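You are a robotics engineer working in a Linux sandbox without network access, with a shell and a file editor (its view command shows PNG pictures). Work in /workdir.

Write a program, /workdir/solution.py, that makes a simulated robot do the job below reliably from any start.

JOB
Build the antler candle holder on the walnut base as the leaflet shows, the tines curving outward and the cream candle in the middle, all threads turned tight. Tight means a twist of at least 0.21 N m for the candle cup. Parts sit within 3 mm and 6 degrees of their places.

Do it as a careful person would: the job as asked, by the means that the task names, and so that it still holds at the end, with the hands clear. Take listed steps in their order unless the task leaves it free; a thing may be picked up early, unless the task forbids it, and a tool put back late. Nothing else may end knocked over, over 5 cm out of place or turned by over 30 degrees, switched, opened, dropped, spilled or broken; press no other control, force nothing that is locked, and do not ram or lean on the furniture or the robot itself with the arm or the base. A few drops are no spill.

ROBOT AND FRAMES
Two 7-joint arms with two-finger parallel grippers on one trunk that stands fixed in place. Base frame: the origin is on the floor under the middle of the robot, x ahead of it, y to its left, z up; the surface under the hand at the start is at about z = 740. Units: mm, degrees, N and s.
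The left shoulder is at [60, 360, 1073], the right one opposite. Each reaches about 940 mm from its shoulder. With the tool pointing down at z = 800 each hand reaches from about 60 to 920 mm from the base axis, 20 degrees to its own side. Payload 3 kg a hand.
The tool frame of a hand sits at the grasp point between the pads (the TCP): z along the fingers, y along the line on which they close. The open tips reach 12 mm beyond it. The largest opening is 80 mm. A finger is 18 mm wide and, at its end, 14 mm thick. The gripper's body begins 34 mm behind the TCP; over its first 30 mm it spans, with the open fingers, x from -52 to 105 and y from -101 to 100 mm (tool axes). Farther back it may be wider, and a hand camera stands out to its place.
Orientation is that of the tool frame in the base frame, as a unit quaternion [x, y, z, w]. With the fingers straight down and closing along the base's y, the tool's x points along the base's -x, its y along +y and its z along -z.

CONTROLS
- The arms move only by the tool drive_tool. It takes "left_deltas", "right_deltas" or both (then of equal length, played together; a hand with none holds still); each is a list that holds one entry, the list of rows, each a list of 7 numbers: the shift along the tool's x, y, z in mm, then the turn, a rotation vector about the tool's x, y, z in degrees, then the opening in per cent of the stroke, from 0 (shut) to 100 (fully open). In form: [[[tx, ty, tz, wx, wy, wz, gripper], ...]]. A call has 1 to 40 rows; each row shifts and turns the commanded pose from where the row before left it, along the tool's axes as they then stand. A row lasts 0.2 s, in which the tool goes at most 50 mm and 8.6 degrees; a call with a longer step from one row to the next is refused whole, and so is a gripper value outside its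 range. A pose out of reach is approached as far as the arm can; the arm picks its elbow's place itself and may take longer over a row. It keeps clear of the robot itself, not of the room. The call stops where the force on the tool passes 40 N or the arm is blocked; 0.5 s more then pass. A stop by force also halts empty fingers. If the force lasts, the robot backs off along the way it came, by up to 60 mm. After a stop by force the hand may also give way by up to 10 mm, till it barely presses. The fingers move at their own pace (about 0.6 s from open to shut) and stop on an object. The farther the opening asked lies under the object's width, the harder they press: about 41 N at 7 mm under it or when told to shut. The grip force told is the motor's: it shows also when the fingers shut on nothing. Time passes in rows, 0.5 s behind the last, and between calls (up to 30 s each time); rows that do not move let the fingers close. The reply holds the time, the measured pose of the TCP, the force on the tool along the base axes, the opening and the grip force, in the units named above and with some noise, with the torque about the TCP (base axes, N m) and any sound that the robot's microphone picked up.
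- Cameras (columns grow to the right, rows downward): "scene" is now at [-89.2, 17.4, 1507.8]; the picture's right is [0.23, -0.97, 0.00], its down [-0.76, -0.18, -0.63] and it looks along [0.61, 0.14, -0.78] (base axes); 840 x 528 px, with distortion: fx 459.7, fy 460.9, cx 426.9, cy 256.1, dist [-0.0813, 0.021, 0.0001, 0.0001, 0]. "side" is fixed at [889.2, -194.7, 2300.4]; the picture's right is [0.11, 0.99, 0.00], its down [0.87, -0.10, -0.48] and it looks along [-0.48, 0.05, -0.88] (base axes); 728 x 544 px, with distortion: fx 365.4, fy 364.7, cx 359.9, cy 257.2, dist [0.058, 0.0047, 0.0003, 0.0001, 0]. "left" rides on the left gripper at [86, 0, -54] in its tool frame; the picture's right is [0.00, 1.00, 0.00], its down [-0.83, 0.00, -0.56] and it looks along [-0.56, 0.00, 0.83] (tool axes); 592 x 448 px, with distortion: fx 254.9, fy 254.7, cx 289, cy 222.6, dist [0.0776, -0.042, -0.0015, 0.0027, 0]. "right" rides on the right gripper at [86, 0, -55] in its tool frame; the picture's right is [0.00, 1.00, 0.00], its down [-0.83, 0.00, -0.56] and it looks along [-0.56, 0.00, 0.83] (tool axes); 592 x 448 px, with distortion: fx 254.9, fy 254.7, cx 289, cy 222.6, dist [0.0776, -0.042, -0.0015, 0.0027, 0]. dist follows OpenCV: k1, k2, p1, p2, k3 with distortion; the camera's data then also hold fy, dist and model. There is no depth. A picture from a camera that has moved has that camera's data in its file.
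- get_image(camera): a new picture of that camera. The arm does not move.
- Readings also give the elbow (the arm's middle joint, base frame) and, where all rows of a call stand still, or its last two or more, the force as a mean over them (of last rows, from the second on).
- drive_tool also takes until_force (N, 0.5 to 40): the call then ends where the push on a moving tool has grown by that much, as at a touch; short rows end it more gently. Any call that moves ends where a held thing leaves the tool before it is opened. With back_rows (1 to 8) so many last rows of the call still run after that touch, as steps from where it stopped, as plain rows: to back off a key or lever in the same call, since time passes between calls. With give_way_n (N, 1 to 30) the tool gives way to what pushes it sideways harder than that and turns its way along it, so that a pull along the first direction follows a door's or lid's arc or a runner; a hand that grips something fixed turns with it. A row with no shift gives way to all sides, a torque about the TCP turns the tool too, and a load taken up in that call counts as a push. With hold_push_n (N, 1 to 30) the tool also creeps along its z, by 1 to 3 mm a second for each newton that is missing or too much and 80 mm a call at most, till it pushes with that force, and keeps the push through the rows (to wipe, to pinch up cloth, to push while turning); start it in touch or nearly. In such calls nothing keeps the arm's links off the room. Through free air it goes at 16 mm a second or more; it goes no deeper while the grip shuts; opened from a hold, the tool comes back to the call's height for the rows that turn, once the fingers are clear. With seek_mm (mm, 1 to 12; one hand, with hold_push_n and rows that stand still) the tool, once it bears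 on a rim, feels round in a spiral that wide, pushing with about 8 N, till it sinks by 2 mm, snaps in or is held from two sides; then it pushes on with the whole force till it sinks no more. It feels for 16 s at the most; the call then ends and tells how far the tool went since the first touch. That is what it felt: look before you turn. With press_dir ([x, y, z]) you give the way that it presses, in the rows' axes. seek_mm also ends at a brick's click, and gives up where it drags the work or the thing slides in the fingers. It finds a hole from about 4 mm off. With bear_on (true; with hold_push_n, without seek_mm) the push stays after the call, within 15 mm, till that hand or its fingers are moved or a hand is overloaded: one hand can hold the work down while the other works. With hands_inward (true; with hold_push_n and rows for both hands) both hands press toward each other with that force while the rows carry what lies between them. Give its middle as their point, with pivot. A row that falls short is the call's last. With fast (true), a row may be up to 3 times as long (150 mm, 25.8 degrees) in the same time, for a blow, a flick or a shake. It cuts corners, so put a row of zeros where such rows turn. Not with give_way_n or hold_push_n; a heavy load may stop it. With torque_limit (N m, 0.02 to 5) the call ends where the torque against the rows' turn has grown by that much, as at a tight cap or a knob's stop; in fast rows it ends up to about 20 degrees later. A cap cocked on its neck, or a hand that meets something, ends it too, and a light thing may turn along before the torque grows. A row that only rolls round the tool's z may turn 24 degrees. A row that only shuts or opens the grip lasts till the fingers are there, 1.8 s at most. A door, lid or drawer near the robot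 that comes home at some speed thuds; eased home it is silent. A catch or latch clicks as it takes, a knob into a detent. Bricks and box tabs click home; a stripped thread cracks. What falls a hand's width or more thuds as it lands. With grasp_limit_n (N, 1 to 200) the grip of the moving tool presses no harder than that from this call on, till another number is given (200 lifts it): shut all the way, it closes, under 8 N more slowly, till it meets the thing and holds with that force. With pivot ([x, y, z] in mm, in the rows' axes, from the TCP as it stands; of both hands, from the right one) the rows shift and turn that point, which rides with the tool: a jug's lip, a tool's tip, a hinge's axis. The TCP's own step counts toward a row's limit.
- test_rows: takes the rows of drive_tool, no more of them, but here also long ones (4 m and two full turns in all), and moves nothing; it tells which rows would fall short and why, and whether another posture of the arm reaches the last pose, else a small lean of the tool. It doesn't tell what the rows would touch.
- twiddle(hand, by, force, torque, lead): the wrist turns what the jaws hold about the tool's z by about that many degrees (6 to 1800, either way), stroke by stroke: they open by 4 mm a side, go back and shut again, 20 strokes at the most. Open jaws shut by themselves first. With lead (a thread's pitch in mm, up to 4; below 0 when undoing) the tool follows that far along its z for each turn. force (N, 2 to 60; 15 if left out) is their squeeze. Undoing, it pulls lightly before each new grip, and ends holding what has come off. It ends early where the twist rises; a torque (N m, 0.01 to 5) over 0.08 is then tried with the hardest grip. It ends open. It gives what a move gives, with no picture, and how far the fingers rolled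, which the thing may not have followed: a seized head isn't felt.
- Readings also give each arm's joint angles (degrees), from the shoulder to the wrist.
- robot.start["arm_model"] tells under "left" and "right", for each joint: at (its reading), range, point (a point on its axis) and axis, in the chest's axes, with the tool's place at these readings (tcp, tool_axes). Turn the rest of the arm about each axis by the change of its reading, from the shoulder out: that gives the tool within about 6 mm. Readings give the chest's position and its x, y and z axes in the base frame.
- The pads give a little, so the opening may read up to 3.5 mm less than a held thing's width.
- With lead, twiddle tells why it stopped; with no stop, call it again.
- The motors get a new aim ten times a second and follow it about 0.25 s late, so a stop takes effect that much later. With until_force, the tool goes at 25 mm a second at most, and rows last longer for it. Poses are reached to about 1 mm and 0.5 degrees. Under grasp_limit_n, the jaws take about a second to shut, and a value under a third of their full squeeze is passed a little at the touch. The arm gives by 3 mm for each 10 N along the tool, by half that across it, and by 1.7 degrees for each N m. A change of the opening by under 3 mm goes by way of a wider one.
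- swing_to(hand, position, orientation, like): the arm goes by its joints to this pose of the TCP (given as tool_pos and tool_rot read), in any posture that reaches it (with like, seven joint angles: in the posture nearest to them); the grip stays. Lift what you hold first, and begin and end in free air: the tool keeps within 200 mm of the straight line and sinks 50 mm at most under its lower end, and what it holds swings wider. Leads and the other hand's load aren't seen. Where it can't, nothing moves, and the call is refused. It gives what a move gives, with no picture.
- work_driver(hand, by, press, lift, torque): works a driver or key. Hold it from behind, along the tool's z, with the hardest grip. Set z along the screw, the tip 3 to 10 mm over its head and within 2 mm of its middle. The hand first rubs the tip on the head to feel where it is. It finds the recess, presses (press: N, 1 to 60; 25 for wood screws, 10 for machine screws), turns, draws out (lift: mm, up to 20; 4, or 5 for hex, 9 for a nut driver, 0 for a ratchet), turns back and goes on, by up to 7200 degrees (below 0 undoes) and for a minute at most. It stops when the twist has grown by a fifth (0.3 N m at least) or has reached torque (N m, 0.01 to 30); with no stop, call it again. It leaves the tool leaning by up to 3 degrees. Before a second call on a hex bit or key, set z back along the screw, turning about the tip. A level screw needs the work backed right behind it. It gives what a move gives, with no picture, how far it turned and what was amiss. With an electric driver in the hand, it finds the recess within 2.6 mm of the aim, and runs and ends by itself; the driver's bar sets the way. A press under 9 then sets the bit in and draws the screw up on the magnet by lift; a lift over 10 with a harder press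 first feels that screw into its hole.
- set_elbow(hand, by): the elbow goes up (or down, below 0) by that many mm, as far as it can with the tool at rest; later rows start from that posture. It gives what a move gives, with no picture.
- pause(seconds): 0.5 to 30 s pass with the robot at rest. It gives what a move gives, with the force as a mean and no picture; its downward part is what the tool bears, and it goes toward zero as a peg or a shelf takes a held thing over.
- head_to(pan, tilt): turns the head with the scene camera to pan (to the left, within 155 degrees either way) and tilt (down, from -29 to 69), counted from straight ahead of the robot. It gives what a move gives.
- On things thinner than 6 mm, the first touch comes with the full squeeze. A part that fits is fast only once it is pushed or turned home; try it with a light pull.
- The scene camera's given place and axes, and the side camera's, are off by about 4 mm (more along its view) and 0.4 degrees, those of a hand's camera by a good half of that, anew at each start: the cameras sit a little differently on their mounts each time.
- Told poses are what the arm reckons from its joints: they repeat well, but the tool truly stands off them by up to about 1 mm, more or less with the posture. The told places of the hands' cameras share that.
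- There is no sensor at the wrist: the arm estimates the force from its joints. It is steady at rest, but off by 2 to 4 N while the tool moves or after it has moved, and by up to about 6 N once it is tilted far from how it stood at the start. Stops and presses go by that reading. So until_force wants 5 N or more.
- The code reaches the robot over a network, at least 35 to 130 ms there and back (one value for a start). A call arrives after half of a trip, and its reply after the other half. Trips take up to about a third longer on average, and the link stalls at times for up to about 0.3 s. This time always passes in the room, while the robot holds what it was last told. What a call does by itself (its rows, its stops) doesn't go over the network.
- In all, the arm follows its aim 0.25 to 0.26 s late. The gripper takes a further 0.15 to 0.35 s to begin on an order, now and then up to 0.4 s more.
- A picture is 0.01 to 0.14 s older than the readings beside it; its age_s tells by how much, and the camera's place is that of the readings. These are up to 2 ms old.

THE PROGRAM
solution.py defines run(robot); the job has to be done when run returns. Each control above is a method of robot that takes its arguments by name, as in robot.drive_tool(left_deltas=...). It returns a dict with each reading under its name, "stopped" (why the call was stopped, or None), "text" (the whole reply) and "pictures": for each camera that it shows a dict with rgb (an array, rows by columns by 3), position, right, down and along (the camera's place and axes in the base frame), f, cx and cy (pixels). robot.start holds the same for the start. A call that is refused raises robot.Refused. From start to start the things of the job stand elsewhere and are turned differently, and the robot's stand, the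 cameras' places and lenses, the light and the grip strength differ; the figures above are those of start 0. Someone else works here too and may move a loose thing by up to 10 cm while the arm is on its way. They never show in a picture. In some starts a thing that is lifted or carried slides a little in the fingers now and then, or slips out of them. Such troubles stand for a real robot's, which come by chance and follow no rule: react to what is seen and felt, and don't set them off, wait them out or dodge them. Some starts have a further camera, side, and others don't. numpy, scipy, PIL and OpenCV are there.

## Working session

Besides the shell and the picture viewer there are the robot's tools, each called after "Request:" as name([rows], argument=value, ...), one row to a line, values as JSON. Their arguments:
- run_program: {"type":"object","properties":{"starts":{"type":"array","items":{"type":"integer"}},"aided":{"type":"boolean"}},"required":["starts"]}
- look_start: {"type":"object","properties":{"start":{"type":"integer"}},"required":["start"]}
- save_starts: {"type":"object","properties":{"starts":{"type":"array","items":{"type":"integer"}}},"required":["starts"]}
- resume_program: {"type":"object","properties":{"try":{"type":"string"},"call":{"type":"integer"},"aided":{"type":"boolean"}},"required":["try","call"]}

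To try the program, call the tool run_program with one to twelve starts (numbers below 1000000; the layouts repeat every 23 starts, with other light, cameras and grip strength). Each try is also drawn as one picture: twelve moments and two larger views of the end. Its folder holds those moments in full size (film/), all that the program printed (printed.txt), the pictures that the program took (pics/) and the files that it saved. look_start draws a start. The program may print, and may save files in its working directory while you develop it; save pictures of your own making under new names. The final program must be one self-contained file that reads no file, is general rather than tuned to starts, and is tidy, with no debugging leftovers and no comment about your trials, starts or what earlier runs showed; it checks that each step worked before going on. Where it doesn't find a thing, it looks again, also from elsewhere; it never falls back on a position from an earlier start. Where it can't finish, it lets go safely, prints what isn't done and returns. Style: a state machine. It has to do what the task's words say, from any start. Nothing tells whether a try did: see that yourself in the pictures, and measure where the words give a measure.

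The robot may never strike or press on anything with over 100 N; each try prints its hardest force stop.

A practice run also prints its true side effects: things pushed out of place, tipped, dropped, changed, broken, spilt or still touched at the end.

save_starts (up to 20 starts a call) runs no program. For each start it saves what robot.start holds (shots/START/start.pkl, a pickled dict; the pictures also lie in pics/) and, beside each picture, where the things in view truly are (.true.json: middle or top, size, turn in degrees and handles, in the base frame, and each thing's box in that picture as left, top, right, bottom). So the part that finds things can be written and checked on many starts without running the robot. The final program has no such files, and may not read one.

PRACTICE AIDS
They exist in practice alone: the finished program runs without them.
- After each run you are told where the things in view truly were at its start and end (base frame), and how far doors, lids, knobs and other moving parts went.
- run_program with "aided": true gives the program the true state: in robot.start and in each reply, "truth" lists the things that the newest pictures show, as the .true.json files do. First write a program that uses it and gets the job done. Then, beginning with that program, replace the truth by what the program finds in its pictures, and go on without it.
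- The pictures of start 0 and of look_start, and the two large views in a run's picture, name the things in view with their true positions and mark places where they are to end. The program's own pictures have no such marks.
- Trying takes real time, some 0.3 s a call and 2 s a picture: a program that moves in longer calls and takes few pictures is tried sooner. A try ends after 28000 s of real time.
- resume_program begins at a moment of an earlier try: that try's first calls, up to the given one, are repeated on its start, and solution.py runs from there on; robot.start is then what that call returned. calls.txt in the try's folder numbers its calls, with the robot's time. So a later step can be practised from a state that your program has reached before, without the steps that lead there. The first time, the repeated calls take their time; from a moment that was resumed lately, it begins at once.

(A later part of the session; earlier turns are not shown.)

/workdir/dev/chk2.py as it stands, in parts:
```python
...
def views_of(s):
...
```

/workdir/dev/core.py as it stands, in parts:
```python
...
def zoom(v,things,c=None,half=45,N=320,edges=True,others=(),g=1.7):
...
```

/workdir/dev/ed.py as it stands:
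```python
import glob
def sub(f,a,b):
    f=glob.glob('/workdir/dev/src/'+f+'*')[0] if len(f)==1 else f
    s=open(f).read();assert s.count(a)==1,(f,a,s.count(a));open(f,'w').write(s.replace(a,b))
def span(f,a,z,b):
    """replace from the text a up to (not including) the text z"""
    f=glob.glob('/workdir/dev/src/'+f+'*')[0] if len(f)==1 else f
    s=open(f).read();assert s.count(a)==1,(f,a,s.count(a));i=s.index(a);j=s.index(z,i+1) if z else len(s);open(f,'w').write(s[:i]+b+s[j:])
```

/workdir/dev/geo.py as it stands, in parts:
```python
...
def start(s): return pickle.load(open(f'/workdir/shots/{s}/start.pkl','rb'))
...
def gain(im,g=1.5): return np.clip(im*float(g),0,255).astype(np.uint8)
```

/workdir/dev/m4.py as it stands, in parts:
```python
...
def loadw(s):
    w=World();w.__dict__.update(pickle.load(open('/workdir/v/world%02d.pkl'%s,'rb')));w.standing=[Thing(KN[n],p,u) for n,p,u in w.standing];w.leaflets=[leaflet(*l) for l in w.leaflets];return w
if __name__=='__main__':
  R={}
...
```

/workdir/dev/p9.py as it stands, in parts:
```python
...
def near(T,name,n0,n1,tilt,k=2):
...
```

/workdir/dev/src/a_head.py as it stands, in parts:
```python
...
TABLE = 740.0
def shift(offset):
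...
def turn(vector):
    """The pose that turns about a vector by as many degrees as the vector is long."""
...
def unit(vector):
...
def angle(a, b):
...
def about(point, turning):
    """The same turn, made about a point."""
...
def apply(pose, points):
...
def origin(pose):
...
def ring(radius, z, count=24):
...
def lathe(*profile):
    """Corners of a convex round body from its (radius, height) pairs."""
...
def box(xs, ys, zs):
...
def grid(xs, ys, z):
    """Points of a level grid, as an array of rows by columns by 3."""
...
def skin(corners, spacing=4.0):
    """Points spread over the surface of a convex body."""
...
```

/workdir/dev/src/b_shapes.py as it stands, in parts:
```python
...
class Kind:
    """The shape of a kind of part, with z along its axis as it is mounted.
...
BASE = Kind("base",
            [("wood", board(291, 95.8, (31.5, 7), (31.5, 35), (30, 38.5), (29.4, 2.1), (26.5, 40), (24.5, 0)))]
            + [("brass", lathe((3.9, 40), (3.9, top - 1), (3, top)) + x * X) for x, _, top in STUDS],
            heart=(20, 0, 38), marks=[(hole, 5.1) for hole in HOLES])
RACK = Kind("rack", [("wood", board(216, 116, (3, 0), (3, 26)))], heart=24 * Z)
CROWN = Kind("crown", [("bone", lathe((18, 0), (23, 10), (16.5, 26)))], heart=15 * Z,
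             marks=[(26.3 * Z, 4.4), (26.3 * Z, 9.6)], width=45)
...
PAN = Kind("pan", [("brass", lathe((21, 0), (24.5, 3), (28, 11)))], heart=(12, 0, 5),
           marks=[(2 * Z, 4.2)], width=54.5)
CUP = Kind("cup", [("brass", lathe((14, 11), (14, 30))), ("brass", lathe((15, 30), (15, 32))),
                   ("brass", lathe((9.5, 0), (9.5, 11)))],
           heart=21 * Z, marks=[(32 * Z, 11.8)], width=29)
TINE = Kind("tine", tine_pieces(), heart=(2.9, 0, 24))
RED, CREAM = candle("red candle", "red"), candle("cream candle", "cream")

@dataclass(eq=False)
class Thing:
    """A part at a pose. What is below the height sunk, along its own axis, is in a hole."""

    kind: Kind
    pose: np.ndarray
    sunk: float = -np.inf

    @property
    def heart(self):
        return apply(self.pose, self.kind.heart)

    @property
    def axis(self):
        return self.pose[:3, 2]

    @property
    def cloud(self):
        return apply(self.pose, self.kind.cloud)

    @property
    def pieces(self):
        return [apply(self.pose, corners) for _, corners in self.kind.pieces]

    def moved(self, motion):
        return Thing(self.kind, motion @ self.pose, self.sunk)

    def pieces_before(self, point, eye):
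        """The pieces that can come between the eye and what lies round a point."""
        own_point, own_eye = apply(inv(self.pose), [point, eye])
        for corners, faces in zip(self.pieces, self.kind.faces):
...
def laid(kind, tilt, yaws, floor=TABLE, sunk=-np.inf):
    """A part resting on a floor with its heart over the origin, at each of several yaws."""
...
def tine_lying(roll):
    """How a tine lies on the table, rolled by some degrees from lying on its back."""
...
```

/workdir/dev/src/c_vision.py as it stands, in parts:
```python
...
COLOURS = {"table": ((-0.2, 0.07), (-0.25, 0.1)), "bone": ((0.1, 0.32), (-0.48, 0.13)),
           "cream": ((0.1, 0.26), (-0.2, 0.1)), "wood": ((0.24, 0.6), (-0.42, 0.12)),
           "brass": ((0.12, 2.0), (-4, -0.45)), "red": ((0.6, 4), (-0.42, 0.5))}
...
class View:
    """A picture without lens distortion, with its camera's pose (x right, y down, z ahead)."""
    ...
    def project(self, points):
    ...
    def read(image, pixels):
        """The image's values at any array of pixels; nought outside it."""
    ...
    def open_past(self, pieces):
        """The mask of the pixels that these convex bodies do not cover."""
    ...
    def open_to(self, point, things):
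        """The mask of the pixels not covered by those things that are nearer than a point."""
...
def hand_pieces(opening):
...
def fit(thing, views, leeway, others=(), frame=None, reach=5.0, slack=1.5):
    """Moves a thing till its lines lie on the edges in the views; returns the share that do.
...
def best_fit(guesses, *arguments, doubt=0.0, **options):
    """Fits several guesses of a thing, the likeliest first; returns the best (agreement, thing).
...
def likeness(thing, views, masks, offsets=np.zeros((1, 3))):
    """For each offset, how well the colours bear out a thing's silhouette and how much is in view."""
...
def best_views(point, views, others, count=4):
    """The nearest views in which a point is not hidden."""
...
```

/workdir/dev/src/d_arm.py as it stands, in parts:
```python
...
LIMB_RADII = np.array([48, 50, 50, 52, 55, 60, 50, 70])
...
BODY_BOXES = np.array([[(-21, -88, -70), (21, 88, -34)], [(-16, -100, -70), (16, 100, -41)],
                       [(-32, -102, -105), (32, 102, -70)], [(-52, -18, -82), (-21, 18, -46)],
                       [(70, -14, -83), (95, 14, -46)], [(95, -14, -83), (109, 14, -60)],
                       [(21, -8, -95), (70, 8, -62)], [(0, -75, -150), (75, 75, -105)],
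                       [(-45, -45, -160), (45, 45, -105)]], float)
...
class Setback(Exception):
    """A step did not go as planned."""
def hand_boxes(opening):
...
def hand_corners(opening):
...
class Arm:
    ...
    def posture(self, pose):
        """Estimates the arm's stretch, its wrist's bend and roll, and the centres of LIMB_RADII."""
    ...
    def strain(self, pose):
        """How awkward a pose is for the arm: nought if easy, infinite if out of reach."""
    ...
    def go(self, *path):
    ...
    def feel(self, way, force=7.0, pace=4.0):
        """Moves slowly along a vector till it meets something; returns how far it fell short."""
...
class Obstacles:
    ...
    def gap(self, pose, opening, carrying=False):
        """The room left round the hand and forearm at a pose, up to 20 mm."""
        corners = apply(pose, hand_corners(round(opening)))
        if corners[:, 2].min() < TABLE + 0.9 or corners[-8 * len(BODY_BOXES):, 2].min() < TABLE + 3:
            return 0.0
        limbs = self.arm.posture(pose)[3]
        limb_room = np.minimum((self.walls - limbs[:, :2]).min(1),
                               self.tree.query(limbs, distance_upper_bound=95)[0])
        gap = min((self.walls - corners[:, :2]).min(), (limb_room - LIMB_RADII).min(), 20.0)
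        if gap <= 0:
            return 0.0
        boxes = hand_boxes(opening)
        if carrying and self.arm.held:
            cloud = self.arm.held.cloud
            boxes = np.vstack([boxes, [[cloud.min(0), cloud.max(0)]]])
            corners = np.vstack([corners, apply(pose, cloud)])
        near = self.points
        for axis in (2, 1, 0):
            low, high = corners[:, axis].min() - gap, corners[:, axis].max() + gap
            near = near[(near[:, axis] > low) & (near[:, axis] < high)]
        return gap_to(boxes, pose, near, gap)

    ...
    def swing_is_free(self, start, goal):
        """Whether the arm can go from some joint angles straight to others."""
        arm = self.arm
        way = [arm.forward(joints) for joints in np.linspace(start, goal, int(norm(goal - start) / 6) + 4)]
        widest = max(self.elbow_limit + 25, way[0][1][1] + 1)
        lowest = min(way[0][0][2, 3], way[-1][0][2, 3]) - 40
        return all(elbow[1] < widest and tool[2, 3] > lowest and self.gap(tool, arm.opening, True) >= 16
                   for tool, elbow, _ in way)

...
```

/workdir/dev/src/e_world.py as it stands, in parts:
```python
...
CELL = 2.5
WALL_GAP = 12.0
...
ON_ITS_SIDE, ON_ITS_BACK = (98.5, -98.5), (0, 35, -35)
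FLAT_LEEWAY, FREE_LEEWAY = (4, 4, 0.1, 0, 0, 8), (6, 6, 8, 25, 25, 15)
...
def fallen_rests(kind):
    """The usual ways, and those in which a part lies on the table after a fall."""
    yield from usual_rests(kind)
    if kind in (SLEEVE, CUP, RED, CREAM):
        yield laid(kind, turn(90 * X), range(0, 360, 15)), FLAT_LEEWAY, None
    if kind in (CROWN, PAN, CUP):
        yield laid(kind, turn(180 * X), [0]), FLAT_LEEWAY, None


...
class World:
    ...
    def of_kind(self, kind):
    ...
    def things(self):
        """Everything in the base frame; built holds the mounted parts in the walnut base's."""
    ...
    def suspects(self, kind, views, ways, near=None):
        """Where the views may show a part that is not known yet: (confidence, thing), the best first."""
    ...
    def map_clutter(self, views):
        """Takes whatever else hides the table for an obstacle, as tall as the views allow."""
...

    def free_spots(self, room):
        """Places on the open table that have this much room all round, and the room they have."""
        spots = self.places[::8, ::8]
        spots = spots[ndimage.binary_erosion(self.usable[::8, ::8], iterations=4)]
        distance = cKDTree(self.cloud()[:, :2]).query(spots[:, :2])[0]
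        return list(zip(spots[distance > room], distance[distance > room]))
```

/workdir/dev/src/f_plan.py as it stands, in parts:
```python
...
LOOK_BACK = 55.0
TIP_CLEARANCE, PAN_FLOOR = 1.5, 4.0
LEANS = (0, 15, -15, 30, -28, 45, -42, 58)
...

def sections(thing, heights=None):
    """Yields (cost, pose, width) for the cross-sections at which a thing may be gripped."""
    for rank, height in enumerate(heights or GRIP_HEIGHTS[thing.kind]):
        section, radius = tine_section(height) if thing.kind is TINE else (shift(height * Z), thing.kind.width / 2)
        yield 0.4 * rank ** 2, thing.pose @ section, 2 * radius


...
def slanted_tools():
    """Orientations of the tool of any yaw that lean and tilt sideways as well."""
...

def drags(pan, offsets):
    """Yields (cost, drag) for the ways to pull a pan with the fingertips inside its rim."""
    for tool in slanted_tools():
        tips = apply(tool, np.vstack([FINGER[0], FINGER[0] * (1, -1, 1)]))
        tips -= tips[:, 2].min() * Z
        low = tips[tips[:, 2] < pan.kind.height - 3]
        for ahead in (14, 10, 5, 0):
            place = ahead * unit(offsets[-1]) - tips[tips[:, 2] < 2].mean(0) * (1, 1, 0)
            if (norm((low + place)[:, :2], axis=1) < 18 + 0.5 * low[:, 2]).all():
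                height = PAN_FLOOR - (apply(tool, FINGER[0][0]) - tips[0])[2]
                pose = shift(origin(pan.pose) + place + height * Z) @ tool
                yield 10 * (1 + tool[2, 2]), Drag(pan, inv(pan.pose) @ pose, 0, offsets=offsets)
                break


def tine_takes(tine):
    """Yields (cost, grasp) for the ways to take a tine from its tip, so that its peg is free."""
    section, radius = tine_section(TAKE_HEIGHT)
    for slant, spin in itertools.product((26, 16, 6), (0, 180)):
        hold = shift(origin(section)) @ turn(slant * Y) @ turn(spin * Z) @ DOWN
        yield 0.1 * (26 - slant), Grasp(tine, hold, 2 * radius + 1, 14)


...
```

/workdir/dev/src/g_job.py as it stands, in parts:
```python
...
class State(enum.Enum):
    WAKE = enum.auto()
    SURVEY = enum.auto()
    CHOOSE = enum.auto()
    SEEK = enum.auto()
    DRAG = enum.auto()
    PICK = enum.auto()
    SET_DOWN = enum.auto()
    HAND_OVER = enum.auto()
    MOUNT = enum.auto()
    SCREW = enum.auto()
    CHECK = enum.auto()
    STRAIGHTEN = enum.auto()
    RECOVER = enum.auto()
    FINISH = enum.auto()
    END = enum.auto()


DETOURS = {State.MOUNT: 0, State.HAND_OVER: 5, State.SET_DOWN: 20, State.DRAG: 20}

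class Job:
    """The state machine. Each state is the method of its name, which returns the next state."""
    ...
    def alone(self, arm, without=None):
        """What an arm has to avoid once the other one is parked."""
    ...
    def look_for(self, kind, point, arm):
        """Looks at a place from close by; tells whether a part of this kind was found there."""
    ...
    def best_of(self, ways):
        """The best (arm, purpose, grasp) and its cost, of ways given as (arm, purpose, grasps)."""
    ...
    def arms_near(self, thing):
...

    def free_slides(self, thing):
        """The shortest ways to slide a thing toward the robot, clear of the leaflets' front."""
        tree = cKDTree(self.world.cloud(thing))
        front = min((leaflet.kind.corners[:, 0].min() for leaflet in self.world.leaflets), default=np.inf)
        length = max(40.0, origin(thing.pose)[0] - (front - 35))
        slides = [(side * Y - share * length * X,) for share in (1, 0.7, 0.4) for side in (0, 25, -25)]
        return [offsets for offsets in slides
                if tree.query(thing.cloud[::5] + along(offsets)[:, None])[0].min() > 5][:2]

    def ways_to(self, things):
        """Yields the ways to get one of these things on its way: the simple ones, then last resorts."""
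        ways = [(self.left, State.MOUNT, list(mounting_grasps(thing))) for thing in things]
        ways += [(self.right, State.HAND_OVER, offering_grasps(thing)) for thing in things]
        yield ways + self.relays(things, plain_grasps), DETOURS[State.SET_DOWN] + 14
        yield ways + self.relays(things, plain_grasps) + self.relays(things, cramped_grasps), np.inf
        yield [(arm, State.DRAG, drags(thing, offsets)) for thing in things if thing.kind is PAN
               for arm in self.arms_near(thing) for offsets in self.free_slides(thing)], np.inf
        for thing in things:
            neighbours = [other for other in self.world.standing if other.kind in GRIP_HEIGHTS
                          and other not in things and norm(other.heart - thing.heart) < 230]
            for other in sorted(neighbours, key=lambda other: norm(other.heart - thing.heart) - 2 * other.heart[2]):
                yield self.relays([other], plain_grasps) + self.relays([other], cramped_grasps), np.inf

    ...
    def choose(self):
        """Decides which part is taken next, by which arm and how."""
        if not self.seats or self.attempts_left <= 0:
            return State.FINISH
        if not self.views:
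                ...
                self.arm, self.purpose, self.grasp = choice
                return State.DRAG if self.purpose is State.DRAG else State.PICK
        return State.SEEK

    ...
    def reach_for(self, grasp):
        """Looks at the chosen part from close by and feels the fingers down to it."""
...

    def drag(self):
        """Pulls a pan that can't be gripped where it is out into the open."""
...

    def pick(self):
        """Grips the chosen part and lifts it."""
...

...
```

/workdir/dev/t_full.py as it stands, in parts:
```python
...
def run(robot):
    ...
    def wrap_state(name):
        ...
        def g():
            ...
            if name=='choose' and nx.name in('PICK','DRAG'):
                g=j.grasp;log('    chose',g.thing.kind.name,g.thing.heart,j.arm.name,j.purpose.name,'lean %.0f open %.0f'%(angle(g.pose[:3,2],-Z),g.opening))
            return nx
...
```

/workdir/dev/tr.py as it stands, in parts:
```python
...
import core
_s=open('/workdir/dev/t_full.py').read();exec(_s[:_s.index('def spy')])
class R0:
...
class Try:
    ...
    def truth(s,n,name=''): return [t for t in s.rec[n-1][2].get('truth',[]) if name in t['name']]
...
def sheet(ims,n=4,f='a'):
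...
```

View /workdir/v/a.png

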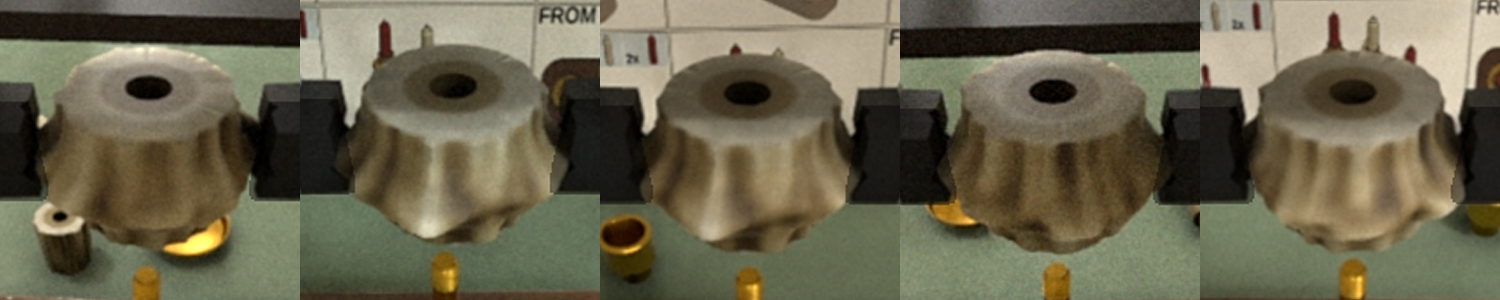

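```bash
cd /workdir/dev; cp -r src /tmp/src_018; cat > /tmp/e.py <<'E'
import sys;sys.path.insert(0,'/workdir/dev')
from ed import *
sub('b','lathe((18, 0), (23, 10), (16.5, 26))','lathe((16.5, 0), (23, 13), (16.5, 26))')
sub('e','if kind in (CROWN, PAN, CUP):','if kind in (PAN, CUP):')
span('e','    def free_spots(self, room):',None,'''    def room(self, without=None, height=0.0):
        """A function that tells how far places are from the walls and from all that is over a height."""
        taken = (self.places[..., :2] > (self.back, self.edge + WALL_GAP)).any(2)
        points = self.cloud(without) - self.places[0, 0]
        cells = np.round(points[points[:, 2] >= height, :2] / CELL).astype(int)
        taken[tuple(cells.clip(0, np.subtract(taken.shape, 1)).T)] = True
        taken |= ndimage.binary_closing(taken, iterations=3)
        distance = ndimage.distance_transform_edt(~taken) - ndimage.distance_transform_edt(taken) + taken
        return lambda places: CELL * ndimage.map_coordinates(
            distance, np.moveaxis((places - self.places[0, 0]) / CELL, -1, 0)[:2], order=1, mode="nearest")

    def free_spots(self, least):
        """Places on the open table that have this much room all round, and the room they have."""
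        spots = self.places[::8, ::8][ndimage.binary_erosion(self.usable[::8, ::8], iterations=4)]
        return [(spot, room) for spot, room in zip(spots, self.room()(spots)) if room > least]
''')
span('f','''@dataclass(eq=False)
class Drag(Grasp):''','def sections(','''@dataclass(eq=False)
class Nudge:
    """A way to push a thing along a vector with the shut fingertips; it is planned like a grasp."""

    thing: Thing
    start: np.ndarray
    way: np.ndarray
    opening = 0.0

    @property
    def pose(self):
        """The tool's pose before the push; start has it counted from the thing's heart."""
        return shift(self.thing.heart * (1, 1, 0)) @ self.start

    @property
    def back(self):
        return LOOK_BACK * unit(Z - 0.5 * self.start[:3, 2])

    @property
    def stations(self):
        offsets = [0 * Z, self.back, self.back / 2, self.way + self.back,
                   *np.linspace(self.way, 0 * Z, int(norm(self.way) / 15) + 1, endpoint=False)]
        return ((shift(offset) @ self.pose, 0.0) for offset in offsets)

    @property
    def flaw(self):
        return 0.0


''')
span('f','def drags(pan, offsets):','def tine_takes','''def tightness(thing, low_room, high_room, shoulders):
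    """A rough measure of how much room and reach a hand lacks for the best plain grasp of a thing."""
    lacks = []
    for _, section, width in itertools.islice(sections(thing), 4):
        axis, middle = section[:3, 2], origin(section)
        across = ring(1, 0) if abs(axis[2]) > 0.9 else unit(np.cross(axis, Z))[None]
        sides = np.stack([across, -across])
        fingers = (14 - low_room(middle + (width / 2 + 12) * sides)).clip(0).max(0)
        body = (40 - high_room(middle + np.vstack([40 * sides, 85 * sides]))).clip(0).max(0)
        beyond = norm((middle - shoulders)[:, :2], axis=1).min() - 720
        lacks.append((2 * fingers + body).min() + 0.4 * max(0, beyond))
    return min(lacks)


def pushed(thing, handle, direction, room):
    """Yields (way, thing) as a point of a thing is pushed on, till it jams or has turned far."""
    points, turned = thing.cloud[::9], 0.0
    least = np.minimum(room(points), 0)

    def motion(step):
        return shift((*step[:2], 0)) @ about(handle, turn(step[2] * Z))

    def misses(step):
        moved = apply(motion(step), points)
        return np.r_[0.02 * (moved - points).ravel(), step[:2] - 10 * direction[:2],
                     np.minimum(room(moved) - least, 0)]

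    for length in range(10, 130, 10):
        step = least_squares(misses, np.zeros(3), ftol=1e-3).x
        turned += step[2]
        if step[:2] @ direction[:2] < 7 or abs(turned) > 45 or room(handle) < 8:
            return
        thing, points, handle = thing.moved(motion(step)), apply(motion(step), points), apply(motion(step), handle)
        yield length * direction, thing


def handles(thing):
    """Yields (point, direction, floor) for the places at which fingertips can push a thing.

    A pan is taken along from its middle, with the fingertips inside its rim.
    """
    cloud = thing.cloud * (1, 1, 0)
    for direction in ring(1, 0):
        if thing.kind is PAN and thing.axis[2] > 0:
            yield origin(thing.pose) * (1, 1, 0), direction, PAN_FLOOR
            continue
        beside = (cloud - cloud.mean(0)) @ np.cross(Z, direction)
        for offset in np.arange(beside.min() + 5, beside.max(), 12) if thing.kind is TINE else [0]:
            lane = cloud[abs(beside - offset) < 13]
            point = lane[np.argmin(lane @ direction)]
            if angle(cloud[norm(cloud - point, axis=1) < 14].mean(0) - point, direction) < 50:
                yield point + (offset - beside[np.argmin(norm(cloud - point, axis=1))]) * np.cross(Z, direction), direction, 0.0


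@functools.cache
def slanted_fingers():
    """Points of the shut fingers of each slanted tool."""
    points = np.vstack([skin(piece, 5.0) for piece in hand_pieces(0)[1:]] + hand_pieces(0)[1:])
    return np.array([apply(tool, points) for tool in slanted_tools()])


def pushers(thing, handle, direction, floor):
    """Yields (cost, pose) for the slanted tools with their fingertips just behind a handle."""
    points = slanted_fingers()
    lowest = points[..., 2].min(1)
    heights = points[..., 2] - lowest[:, None] + TIP_CLEARANCE + floor
    toes = np.mean(points * (1, 1, 0), 1, where=heights[..., None] < floor + 7)
    top = (thing.heart[2] + 2 if thing.kind is TINE else thing.cloud[:, 2].max()) - TABLE
    leads = np.max((points - toes[:, None]) @ direction, 1, where=heights < top, initial=0)
    for tool, toe, lead, low in zip(slanted_tools(), toes, leads, lowest):
        behind = min(0, lead - 17) if floor else lead + 2
        place = handle - toe - behind * direction + (TABLE + floor + TIP_CLEARANCE - low) * Z
        yield 8 * (1 + tool[2, 2]) + 0.3 * lead, shift(place) @ tool


def nudges(thing, world, shoulders):
    """Yields lists of (cost, nudge), one for each push that leaves a thing in a better place; the best first."""
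    rooms = world.room(thing), world.room(thing, 42.0)
    before, pushes = tightness(thing, *rooms, shoulders), []
    for handle, direction, floor in handles(thing):
        if rooms[0](handle - 12 * direction) > 9:
            safe = itertools.takewhile(lambda end: end[1].heart[1] < max(world.edge - 30, thing.heart[1] - 1),
                                       pushed(thing, handle, direction, rooms[0]))
            ends = sorted((tightness(end, *rooms, shoulders) + 0.1 * norm(way), norm(way)) for way, end in safe)
            pushes += [(lack, length, handle, direction, floor) for lack, length in ends[:4:3] if lack < before - 3]
    for lack, length, handle, direction, floor in sorted(pushes, key=lambda push: push[0]):
        yield [(cost, Nudge(thing, shift(thing.heart * (-1, -1, 0)) @ pose, (length + 4) * direction))
               for cost, pose in pushers(thing, handle, direction, floor)]


''')
sub('f','TIP_CLEARANCE, PAN_FLOOR = 1.5, 4.0','TIP_CLEARANCE, PAN_FLOOR = 1.5, 2.5')
span('g','    def free_slides(self, thing):','    def ways_to','')
span('g','''        yield [(arm, State.DRAG, drags''','''        for thing in things:
            neighbours''','''        for thing in things:
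            for push in nudges(thing, self.world, np.array([self.left.shoulder, self.right.shoulder])):
                yield [(arm, State.NUDGE, push) for arm in self.arms_near(thing)], np.inf
''')
sub('g','    DRAG = enum','    NUDGE = enum');sub('g','State.DRAG: 20','State.NUDGE: 20');sub('g','return State.DRAG if self.purpose is State.DRAG','return State.NUDGE if self.purpose is State.NUDGE')
span('g','    def drag(self):','    def pick(self)','''    def nudge(self):
        """Pushes a part that can't be gripped where it is to where there is more room."""
        arm, nudge, kind = self.arm, self.grasp, self.grasp.thing.kind
        self.reach_for(nudge)
        self.world.standing.remove(nudge.thing)
        arm.feel(nudge.way, force=9.0, pace=5.0)
        arm.go(shift(nudge.back - 3 * unit(nudge.way)) @ arm.aim)
        if not self.look_for(kind, nudge.thing.heart + 0.7 * nudge.way, arm):
            raise Setback(f"the {kind.name} is not where it was pushed")
        return State.CHOOSE

''')
sub('d','''        if corners[:, 2].min() < TABLE + 0.9 or corners[-8 * len(BODY_BOXES):, 2].min() < TABLE + 3:
            return 0.0
''','''        if (corners[:, 2].min() < TABLE + 0.9 or corners[-8 * len(BODY_BOXES):, 2].min() < TABLE + 3
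                or (corners[:, :2] > self.walls).any()):
            return 0.0
''')
sub('d','''        arm = self.arm
        way = [arm.forward''','''        arm = self.arm
        if (abs(goal - np.transpose(arm.model["range"])).min() < 4
                or (goal != goal.clip(*np.transpose(arm.model["range"]))).any()):
            return False
        way = [arm.forward''')
E
python /tmp/e.py
cat > hard.py <<'E'
# the cramped parts of the layouts, with the other loose small parts gone as they would be by then
from m4 import *
from tr import sheet,why,R0
C=(TINE.corners.min(0)+TINE.corners.max(0))/2
H={'8':(8,610,526),'9':(9,723,499),'11':(11,677,619),'12':(12,727,525),'14':(14,703,529),'15a':(15,579,494),'15b':(15,777,471),'18':(18,743,482),'19':(19,803,616),'20':(20,712,518),'21':(21,898,568),'4':(4,902,417),'1':(1,906,-179),'6':(6,826,-160)}
def case(k):
    s,x,y=H[k];j=Job(R0(start(s)));j.world=w=loadw(s);c=np.array([x,y,748.]);kind=PAN if y<0 else TINE
    T=[t for t in w.of_kind(kind) if norm(t.heart-c)<25]
    if not T:
        V=views_of(s);S=[(cf,t) for cf,t in w.suspects(TINE,V,usual_rests,c) if norm(apply(t.pose,C)-c)<10];print(k,'unseen; best',[round(cf,2) for cf,t in S[:3]]);T=[S[0][1]];w.standing+=T;w.map_clutter(V)
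    w.standing=[t for t in w.standing if t is T[0] or t.kind in(BASE,RACK,RED,CREAM) or kind is PAN and t.kind in(CUP,TINE)]
    j.seats=j.seats[6 if kind is PAN else 13:];return j,T[0]
def draw(j,things,poses,c,N=300,half=130):
    im=np.zeros((N,N,3),np.uint8);px=lambda P:np.round(N/2-(np.atleast_2d(P)-c)[:,1::-1]*N/2/half).astype(np.int32)
    def dots(P,col):
        q=px(P);q=q[((q>=0)&(q<N)).all(1)];im[q[:,1],q[:,0]]=col
    dots(j.world.cloud(things[-1]),(160,160,160));k=px([0,j.world.edge+WALL_GAP,0])[0,0];cv2.line(im,(k,0),(k,N),(255,255,0))
    for t,col in zip(things,[(255,60,60),(255,180,0),(0,255,0),(0,255,255),(255,0,255)]):
        for P in t.pieces: cv2.polylines(im,[cv2.convexHull(px(P))],True,col)
    for p,op in poses:
        for b in hand_boxes(op)[[0,4,8]]: cv2.polylines(im,[cv2.convexHull(px(apply(p,box(*b.T))))],True,(80,120,255) if op==0 else (255,255,255))
    return im
if __name__=='__main__':
  ims=[]
  for k in sys.argv[2:]:
    j,t=case(k);w=j.world;things=[t];poses=[];o='';t0=time.time()
    for it in range(4):
        for n,(ways,most) in enumerate(j.ways_to([t])):
            ch,cost=j.best_of(ways)
            if cost<most or time.time()-t0>400:break
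        if not ch or ch[2].thing is not t: o+=' NONE(%d)'%n;break
        arm,purpose,g=ch;poses.append((g.pose,g.opening));o+=' | #%d %s %s cost %.0f lean %.0f'%(n,arm.name[0],purpose.name,cost,angle(g.pose[:3,2],-Z))
        if purpose is not State.NUDGE: o+=' open %.0f'%g.opening;break
        d=unit(g.way);h=min((h for h in handles(t) if h[1]@d>.999),key=lambda h:norm((h[0]-apply(g.pose,10*Z))[:2]))
        t2=list(pushed(t,h[0],d,w.room(t)))[:int(norm(g.way)/10)][-1][1];w.standing[w.standing.index(t)]=t=t2;things.append(t);o+=' way %s'%g.way[:2].round()
    print(k,'%.0fs'%(time.time()-t0),o,flush=True);ims.append(cv2.putText(draw(j,things,poses,things[0].heart),k,(250,25),0,.7,(255,255,0),2))
  sheet(ims,7,sys.argv[1])
E
(timeout 570 python hard.py a 8 9 11 12 14 15a 1 > /tmp/a.txt 2>&1 &  timeout 570 python hard.py b 15b 18 19 20 21 4 6 > /tmp/b.txt 2>&1; wait); cat /tmp/a.txt /tmp/b.txt
```

```text
Traceback (most recent call last):
  File "/workdir/dev/hard.py", line 28, in <module>
    for n,(ways,most) in enumerate(j.ways_to([t])):
                         ~~~~~~~~~^^^^^^^^^^^^^^^^
  File "/workdir/dev/src/g_job.py", line 245, in ways_to
    for push in nudges(thing, self.world, np.array([self.left.shoulder, self.right.shoulder])):
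                ~~~~~~^^^^^^^^^^^^^^^^^^^^^^^^^^^^^^^^^^^^^^^^^^^^^^^^^^^^^^^^^^^^^^^^^^^^^^^^
  File "/workdir/dev/src/f_plan.py", line 243, in nudges
    if rooms[0](handle - 12 * direction) > 9:
       ~~~~~~~~^^^^^^^^^^^^^^^^^^^^^^^^^
  File "/workdir/dev/src/e_world.py", line 192, in <lambda>
    return lambda places: CELL * ndimage.map_coordinates(
                                 ~~~~~~~~~~~~~~~~~~~~~~~^
RuntimeError: input and output rank must be > 0
   odd []
15b unseen; best []
Traceback (most recent call last):
  File "/workdir/dev/hard.py", line 26, in <module>
    j,t=case(k);w=j.world;things=[t];poses=[];o='';t0=time.time()
        ~~~~^^^
  File "/workdir/dev/hard.py", line 10, in case
    V=views_of(s);S=[(cf,t) for cf,t in w.suspects(TINE,V,usual_rests,c) if norm(apply(t.pose,C)-c)<10];print(k,'unseen; best',[round(cf,2) for cf,t in S[:3]]);T=[S[0][1]];w.standing+=T;w.map_clutter(V)
                                                                                                                                                                   ~^^^
IndexError: list index out of range
```

```bash
cd /workdir/dev; cat > /tmp/e.py <<'E'
import sys;sys.path.insert(0,'/workdir/dev')
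from ed import *
span('e','        return lambda places: CELL * ndimage.map','\n    def free_spots','''        distance = np.float32(CELL * distance)
        return lambda places: View.read(distance, (places - self.places[0, 0])[..., 1::-1] / CELL)
''')
span('/workdir/dev/hard.py',"        V=views_of(s);S=","    w.standing=[t for","""        V=views_of(s);near=best_views(c,V,w.things);M=[v.open_to(c,w.things) for v in near];S=[r.moved(shift((c-apply(r.pose,C))*(1,1,0))) for roll in (ON_ITS_BACK if s==20 else ON_ITS_SIDE) for r in laid(TINE,tine_lying(roll),range(0,360,10))]
        S.sort(key=lambda t:-likeness(t,near,M)[0][0]);r,t=best_fit(S[:4],near,FLAT_LEEWAY,w.things);print(k,'unseen; fit %.2f like %.2f off %.0f'%(r,likeness(t,near,M)[0][0],norm((apply(t.pose,C)-c)[:2])));T=[t];w.standing+=T;w.map_clutter(V)
""")
E
python /tmp/e.py; grep -n "odd" replay.py chk.py chk2.py m4.py src/* | head -5
(timeout 570 python hard.py a 8 9 11 12 14 15a 1 > /tmp/a.txt 2>&1 &  timeout 570 python hard.py b 15b 18 19 20 21 4 6 > /tmp/b.txt 2>&1; wait); cat /tmp/a.txt /tmp/b.txt
```

```text
chk.py:8:    if a[0][0].kind is TINE and len(a[0])>60: print('   odd',[(round(float(c),2),t.dbg,*t.heart.round().astype(int).tolist()) for c,t in F[:2]])
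chk.py:25:    V=survey_views(s);w=World();t0=time.time();w.chart(V);w.find_missing(V);t1=time.time();n=len(w.standing);w.find_missing(V,odd_rests,sure=.45);t2=time.time();w.map_clutter(V);print('%.0f %.0f %.0f s'%(t1-t0,t2-t1,time.time()-t2),len(w.cloud()),end=' ');report(w,s);ims.append(plan_view(w,V))
src/e_world.py:37:def odd_rests(kind):
src/g_job.py:164:            self.world.find_missing(views, fallen_rests if len(views) < 3 else odd_rests, [kind], point)
src/g_job.py:336:            suspects = [thing for confidence, thing in world.suspects(kind, self.views, odd_rests)
8 97s  NONE(99)
9 unseen; fit 0.75 like 0.81 off 3
9 2s  | #1 l SET_DOWN cost 38 lean 17 open 62
11 34s  NONE(34)
12 36s  NONE(30)
14 unseen; fit 0.69 like 0.69 off 2
14 58s  NONE(39)
15a 14s  | #5 l NUDGE cost 40 lean 10 way [-84.   0.] | #1 l SET_DOWN cost 31 lean 9 open 36
1 13s  NONE(19)
15b unseen; fit 0.74 like 0.91 off 1
15b 4s  | #1 l SET_DOWN cost 47 lean 18 open 59
18 15s  | #4 l NUDGE cost 42 lean 17 way [-73.  42.] | #1 l SET_DOWN cost 40 lean 10 open 54
19 18s  | #6 l NUDGE cost 35 lean 21 way [-31.  31.] | #1 l SET_DOWN cost 34 lean 13 open 51
20 unseen; fit 0.48 like 0.57 off 2
20 43s  NONE(47)
21 16s  NONE(20)
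4 17s  NONE(20)
6 16s  NONE(15)
```

```bash
cd /workdir/dev; sed -i '8d' chk.py; cat > hard2.py <<'E'
from hard import *
from collections import Counter
def reason(ob,g):
    for i,(p,op) in enumerate(g.stations):
        c=apply(p,hand_corners(0))
        if c[-72:,2].min()<743:return 'table'
        if (c[:,:2]>ob.walls).any():return 'wall%d'%i
        st,b,r,L=ob.arm.posture(p)
        if ob.arm.strain(p)==np.inf:return ('stretch' if st>715 else 'roll/bend')+str(i)
        if ((ob.walls-L[:,:2]).min(1)-LIMB_RADII).min()<1.5:return 'limbwall%d'%i
        d,k=ob.tree.query(L);m=(d-LIMB_RADII).argmin()
        if (d-LIMB_RADII)[m]<1.5:return 'limb%d@%s'%(i,(ob.points[k[m]]/50).round().astype(int)*50)
        if ob.gap(p,0)<1.5:
            own=apply(inv(p),ob.points[norm(ob.points-origin(p),axis=1)<200]);D=np.array([norm(own-own.clip(l,h),axis=1) for l,h in hand_boxes(op)]);bi,k=np.unravel_index(D.argmin(),D.shape)
            return '%s%d@%s'%('finger' if bi<8 else 'body',i,(apply(p,own[k])/50).round().astype(int)*50)
    return 'OK'
for k in sys.argv[1:]:
    j,t=case(k);arm=j.left if t.heart[1]>0 else j.right;ob=j.alone(arm,t);print('==',k,ob.walls,[(l.kind.corners.min(0)[:2],l.kind.corners.max(0)[1]) for l in j.world.leaflets])
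    for push in itertools.islice(nudges(t,j.world,np.array([j.left.shoulder,j.right.shoulder])),0,12,4):
        print(push[0][1].way[:2].round(),np.mean([origin(g.pose) for c,g in push[::20]],0)[:2].round(),Counter(reason(ob,g) for c,g in push[::3]).most_common(7))
E
python hard2.py 8 11 20 21 4 1 6 2>&1 | tr -d "',()"
```

```text
== 8 [1085.   554.5] [array[ 875. -624.] np.float64-296.0 array[875.  -96.5] np.float64331.5]
[-17. -62.] [609. 542.] [wall0 500 table 334]
[ 14. -52.] [610. 542.] [wall0 500 table 334]
[ 38. -38.] [594. 544.] [wall0 500 table 334]
== 11 [1035.  652.] [array[ 822.5 -624. ] np.float64-198.5 array[825.    3.5] np.float64429.0]
[ -0. -44.] [643. 641.] [wall0 500 table 334]
[ 22. -38.] [631. 630.] [wall0 499 table 334 roll/bend0 1]
[-94.   0.] [735. 631.] [wall0 500 table 334]
20 unseen; fit 0.48 like 0.57 off 2
== 20 [1035.  552.] [array[ 825. -624.] np.float64-298.5 array[825.  -96.5] np.float64329.0]
[ 91. -24.] [655. 543.] [wall0 500 table 334]
[ 11. -43.] [737. 543.] [wall0 500 table 334]
[  9. -33.] [724. 544.] [wall0 500 table 334]
== 21 [1035.  657.] [array[ 825. -624.] np.float64-196.0 array[820.  71.] np.float64499.0]
[-84.   0.] [930. 564.] [wall0 393 table 334 stretch0 107]
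[-81. -22.] [932. 571.] [wall0 414 table 334 stretch0 86]
[-31. -31.] [931. 593.] [wall0 462 table 334 stretch0 38]
== 4 [1085.   554.5] [array[ 872.5 -624. ] np.float64-298.5 array[862.5 -84. ] np.float64339.0]
[-73. -42.] [933. 428.] [stretch0 369 table 334 wall0 119 limb0@[700 350 800] 7 roll/bend0 2 body0@[850 350 800] 1 body0@[900 350 850] 1]
[-52.  14.] [942. 402.] [stretch0 444 table 334 wall0 51 limb0@[700 350 800] 3 roll/bend0 2]
[-52.  52.] [941. 382.] [stretch0 460 table 334 wall0 34 limb0@[700 350 800] 4 roll/bend0 2]
== 1 [1035.  557.] [array[ 825. -624.] np.float64-298.5 array[825.  -96.5] np.float64331.5]
[-120.  -32.] [ 902. -181.] [stretch0 401 table 271 wall0 103 limb0@[ 750 -250  900] 24 roll/bend0 17 limb0@[ 700 -250  850] 7 limb0@[ 700 -250  900] 7]
[-91. -24.] [ 902. -181.] [stretch0 401 table 271 wall0 103 limb0@[ 750 -250  900] 24 roll/bend0 17 limb0@[ 700 -250  850] 7 limb0@[ 700 -250  900] 7]
[-107.   62.] [ 903. -176.] [stretch0 410 table 271 wall0 104 limb0@[ 750 -250  900] 19 roll/bend0 13 limb0@[ 700 -250  850] 8 body0@[ 850 -100  800] 3]
== 6 [1032.5  604.5] [array[ 822.5 -624. ] np.float64-248.5 array[ 805. -104.] np.float64324.0]
[-84.   0.] [ 821. -161.] [stretch0 281 table 271 limb0@[ 700 -200  950] 86 roll/bend0 63 limb0@[ 700 -250  950] 23 limb0@[ 700 -250  900] 22 limb0@[ 750 -250  950] 22]
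[-99.  57.] [ 822. -158.] [stretch0 283 table 271 limb0@[ 700 -200  950] 82 roll/bend0 63 limb0@[ 750 -250  950] 23 limb0@[ 750 -200  950] 20 limb0@[ 700 -250  950] 19]
[-38. -22.] [ 822. -164.] [stretch0 283 table 271 limb0@[ 700 -200  950] 80 roll/bend0 63 limb0@[ 700 -250  950] 34 limb0@[ 700 -250  900] 22 limb0@[ 750 -250  950] 19]
```

```bash
cd /workdir/dev; cat > p11.py <<'E'
from hard import *
print([(t['name'],t['centre'],t['size']) for t in truth(1) if 'centre' in t and not any(k in t['name'] for k in('antler','pan','candle','base'))])
ims=[]
for s in(1,6):
    w=loadw(s);P=w.clutter[(w.clutter[:,2]>800)&(abs(w.clutter[:,1]+260)<90)&(w.clutter[:,0]>600)];print(P.min(0),P.max(0));c=np.r_[P.mean(0)[:2],830]
    V=sorted([v for v in views_of(s) if v.read(v.open,v.project(c))],key=lambda v:norm(origin(v.pose)-c))
    for v in V[:4]:
        im=zoom(v,[],c=c,half=170,N=340);px=v.project(c);k=170/(170*v.lens[0,0]/apply(inv(v.pose),c)[2])
        for q in (170-(v.project(P[P[:,2]>P[:,2].max()-1])-px)*k).round().astype(int): cv2.circle(im,tuple(q),1,(255,0,255),-1)
        ims.append(im)
sheet(ims,4)
E
python p11.py
```

```text
[]
[ 602.5 -327.5  802. ] [ 782.5 -260.   920. ]
[ 602.5 -342.5  802. ] [ 782.5 -207.5  930. ]
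```

View /workdir/v/a.png

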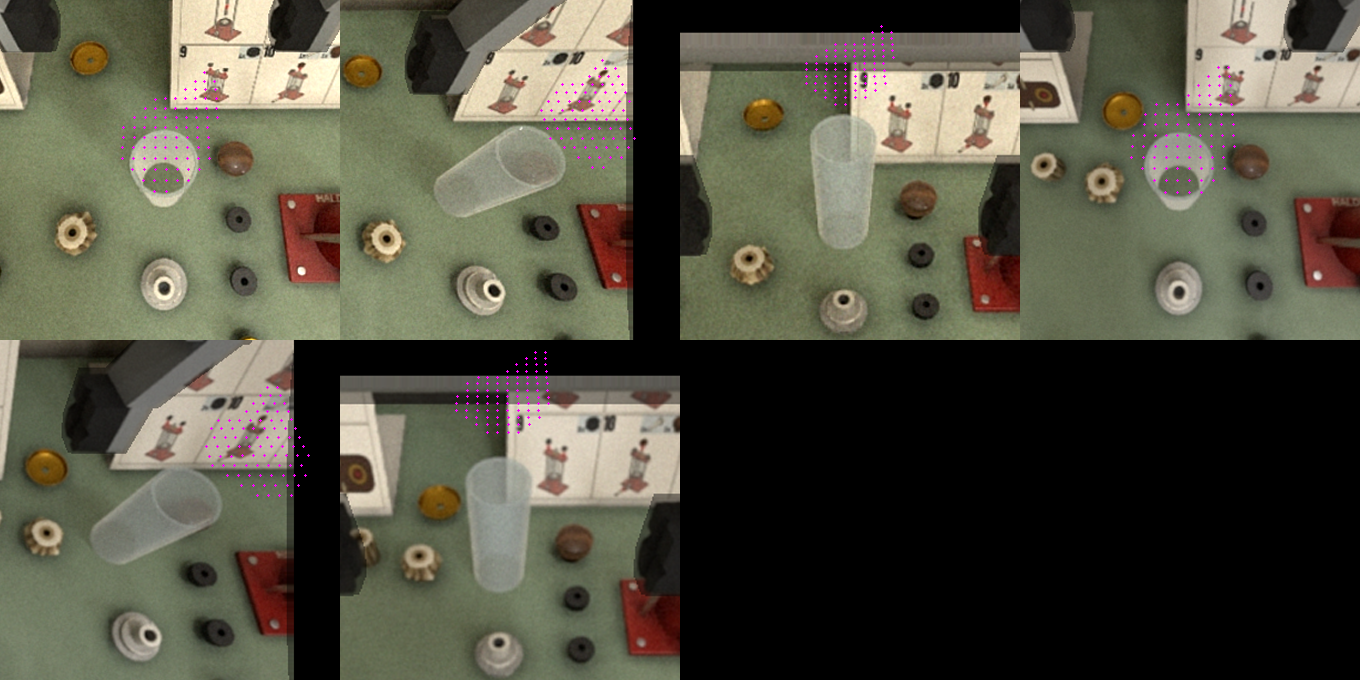

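```bash
cd /workdir/dev; cat > p12.py <<'E'
from hard import *
COLOURS['clear']=((-.1,.22),(.09,.6))
for s in(1,6,3,12):
    w=loadw(s);V=views_of(s);c=np.array([735,w.edge-832,800.]);near=best_views(c,V,[]);o=[]
    for r in(25,26,27,28):
        for h in(120,125,130,135,140):
            t=Thing(Kind('tube',[('clear',lathe((r,0),(r,h)))],heart=40*Z,spacing=30),shift((*c[:2],740)));fit(t,near,FLAT_LEEWAY,reach=10.);o.append((round(fit(t,near,FLAT_LEEWAY),2),r,h,t))
    o.sort(key=lambda x:-x[0]);t=o[0][3];print(s,[x[:3] for x in o[:3]],origin(t.pose))
    for v in near[:2]:
        m=cv2.erode(v.open-v.open_past(t.pieces),np.ones((7,7),np.uint8));print('   ',np.percentile(v.tone[m>0],[15,50,85],axis=0).T[:2].ravel())
# wall: truth-free, by the tube's place, which moves with the table
print([(s,loadw(s).edge) for s in range(22)])
ims=[]
for s in(8,12,20,11):
    w=loadw(s)
    for v in sorted(views_of(s),key=lambda v:-v.pose[1,3])[:3]:
        ys=np.arange(w.edge-15,w.edge+35,.25);G=grid(np.arange(v.pose[0,3]-120,v.pose[0,3]+120,2.),ys,740.);im=gain(v.read(v.rgb,v.project(G)),2.2);im[:10,60]=255;im[:5,20::40]=255;ims.append(cv2.putText(im,'%d %.0f'%(s,v.pose[1,3]-w.edge),(2,112),0,.4,(255,255,0)))
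sheet(ims,6)
E
python p12.py | sed 's/np.float64//g'
```

```text
1 [((0.34), 28, 130), ((0.33), 26, 130), ((0.33), 28, 140)] [ 723.79 -287.06  739.98]
    [0.02 0.07 0.09 0.   0.14 0.16]
    [0.04 0.05 0.08 0.13 0.15 0.17]
6 [((0.31), 28, 130), ((0.29), 27, 130), ((0.29), 28, 140)] [ 723.86 -236.39  739.98]
    [0.01 0.07 0.09 0.01 0.15 0.16]
    [0.04 0.05 0.07 0.13 0.15 0.17]
3 [((0.35), 28, 130), ((0.34), 27, 130), ((0.33), 28, 140)] [ 723.76 -286.41  739.99]
    [0.02 0.07 0.09 0.   0.14 0.16]
    [0.04 0.05 0.08 0.13 0.15 0.16]
12 [((0.36), 27, 130), ((0.36), 28, 130), ((0.35), 28, 140)] [ 722.49 -284.61  739.98]
    [ 0.02  0.07  0.09 -0.    0.15  0.16]
    [0.04 0.05 0.08 0.14 0.15 0.17]
[(0, (542.5)), (1, (545.0)), (2, (542.5)), (3, (540.0)), (4, (542.5)), (5, (542.5)), (6, (592.5)), (7, (592.5)), (8, (542.5)), (9, (542.5)), (10, (595.0)), (11, (640.0)), (12, (542.5)), (13, (545.0)), (14, (547.5)), (15, (542.5)), (16, (542.5)), (17, (592.5)), (18, (542.5)), (19, (740.0)), (20, (540.0)), (21, (645.0))]Traceback (most recent call last):
  File "/workdir/dev/p12.py", line 18, in <module>
    sheet(ims,6)
    ~~~~~^^^^^^^
  File "/workdir/dev/tr.py", line 26, in sheet
    ims=ims+[ims[0]*0]*(-len(ims)%n);cv2.imwrite('/workdir/v/%s.png'%f,np.vstack([np.hstack(ims[i:i+n]) for i in range(0,len(ims),n)])[...,::-1])
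                                                                                  ~~~~~~~~~^^^^^^^^^^^^
    return _nx.concatenate(arrs, 1, dtype=dtype, casting=casting)
           ~~~~~~~~~~~~~~~^^^^^^^^^^^^^^^^^^^^^^^^^^^^^^^^^^^^^^^
ValueError: all the input array dimensions except for the concatenation axis must match exactly, but along dimension 0, the array at index 0 has size 120 and the array at index 1 has size 121
```

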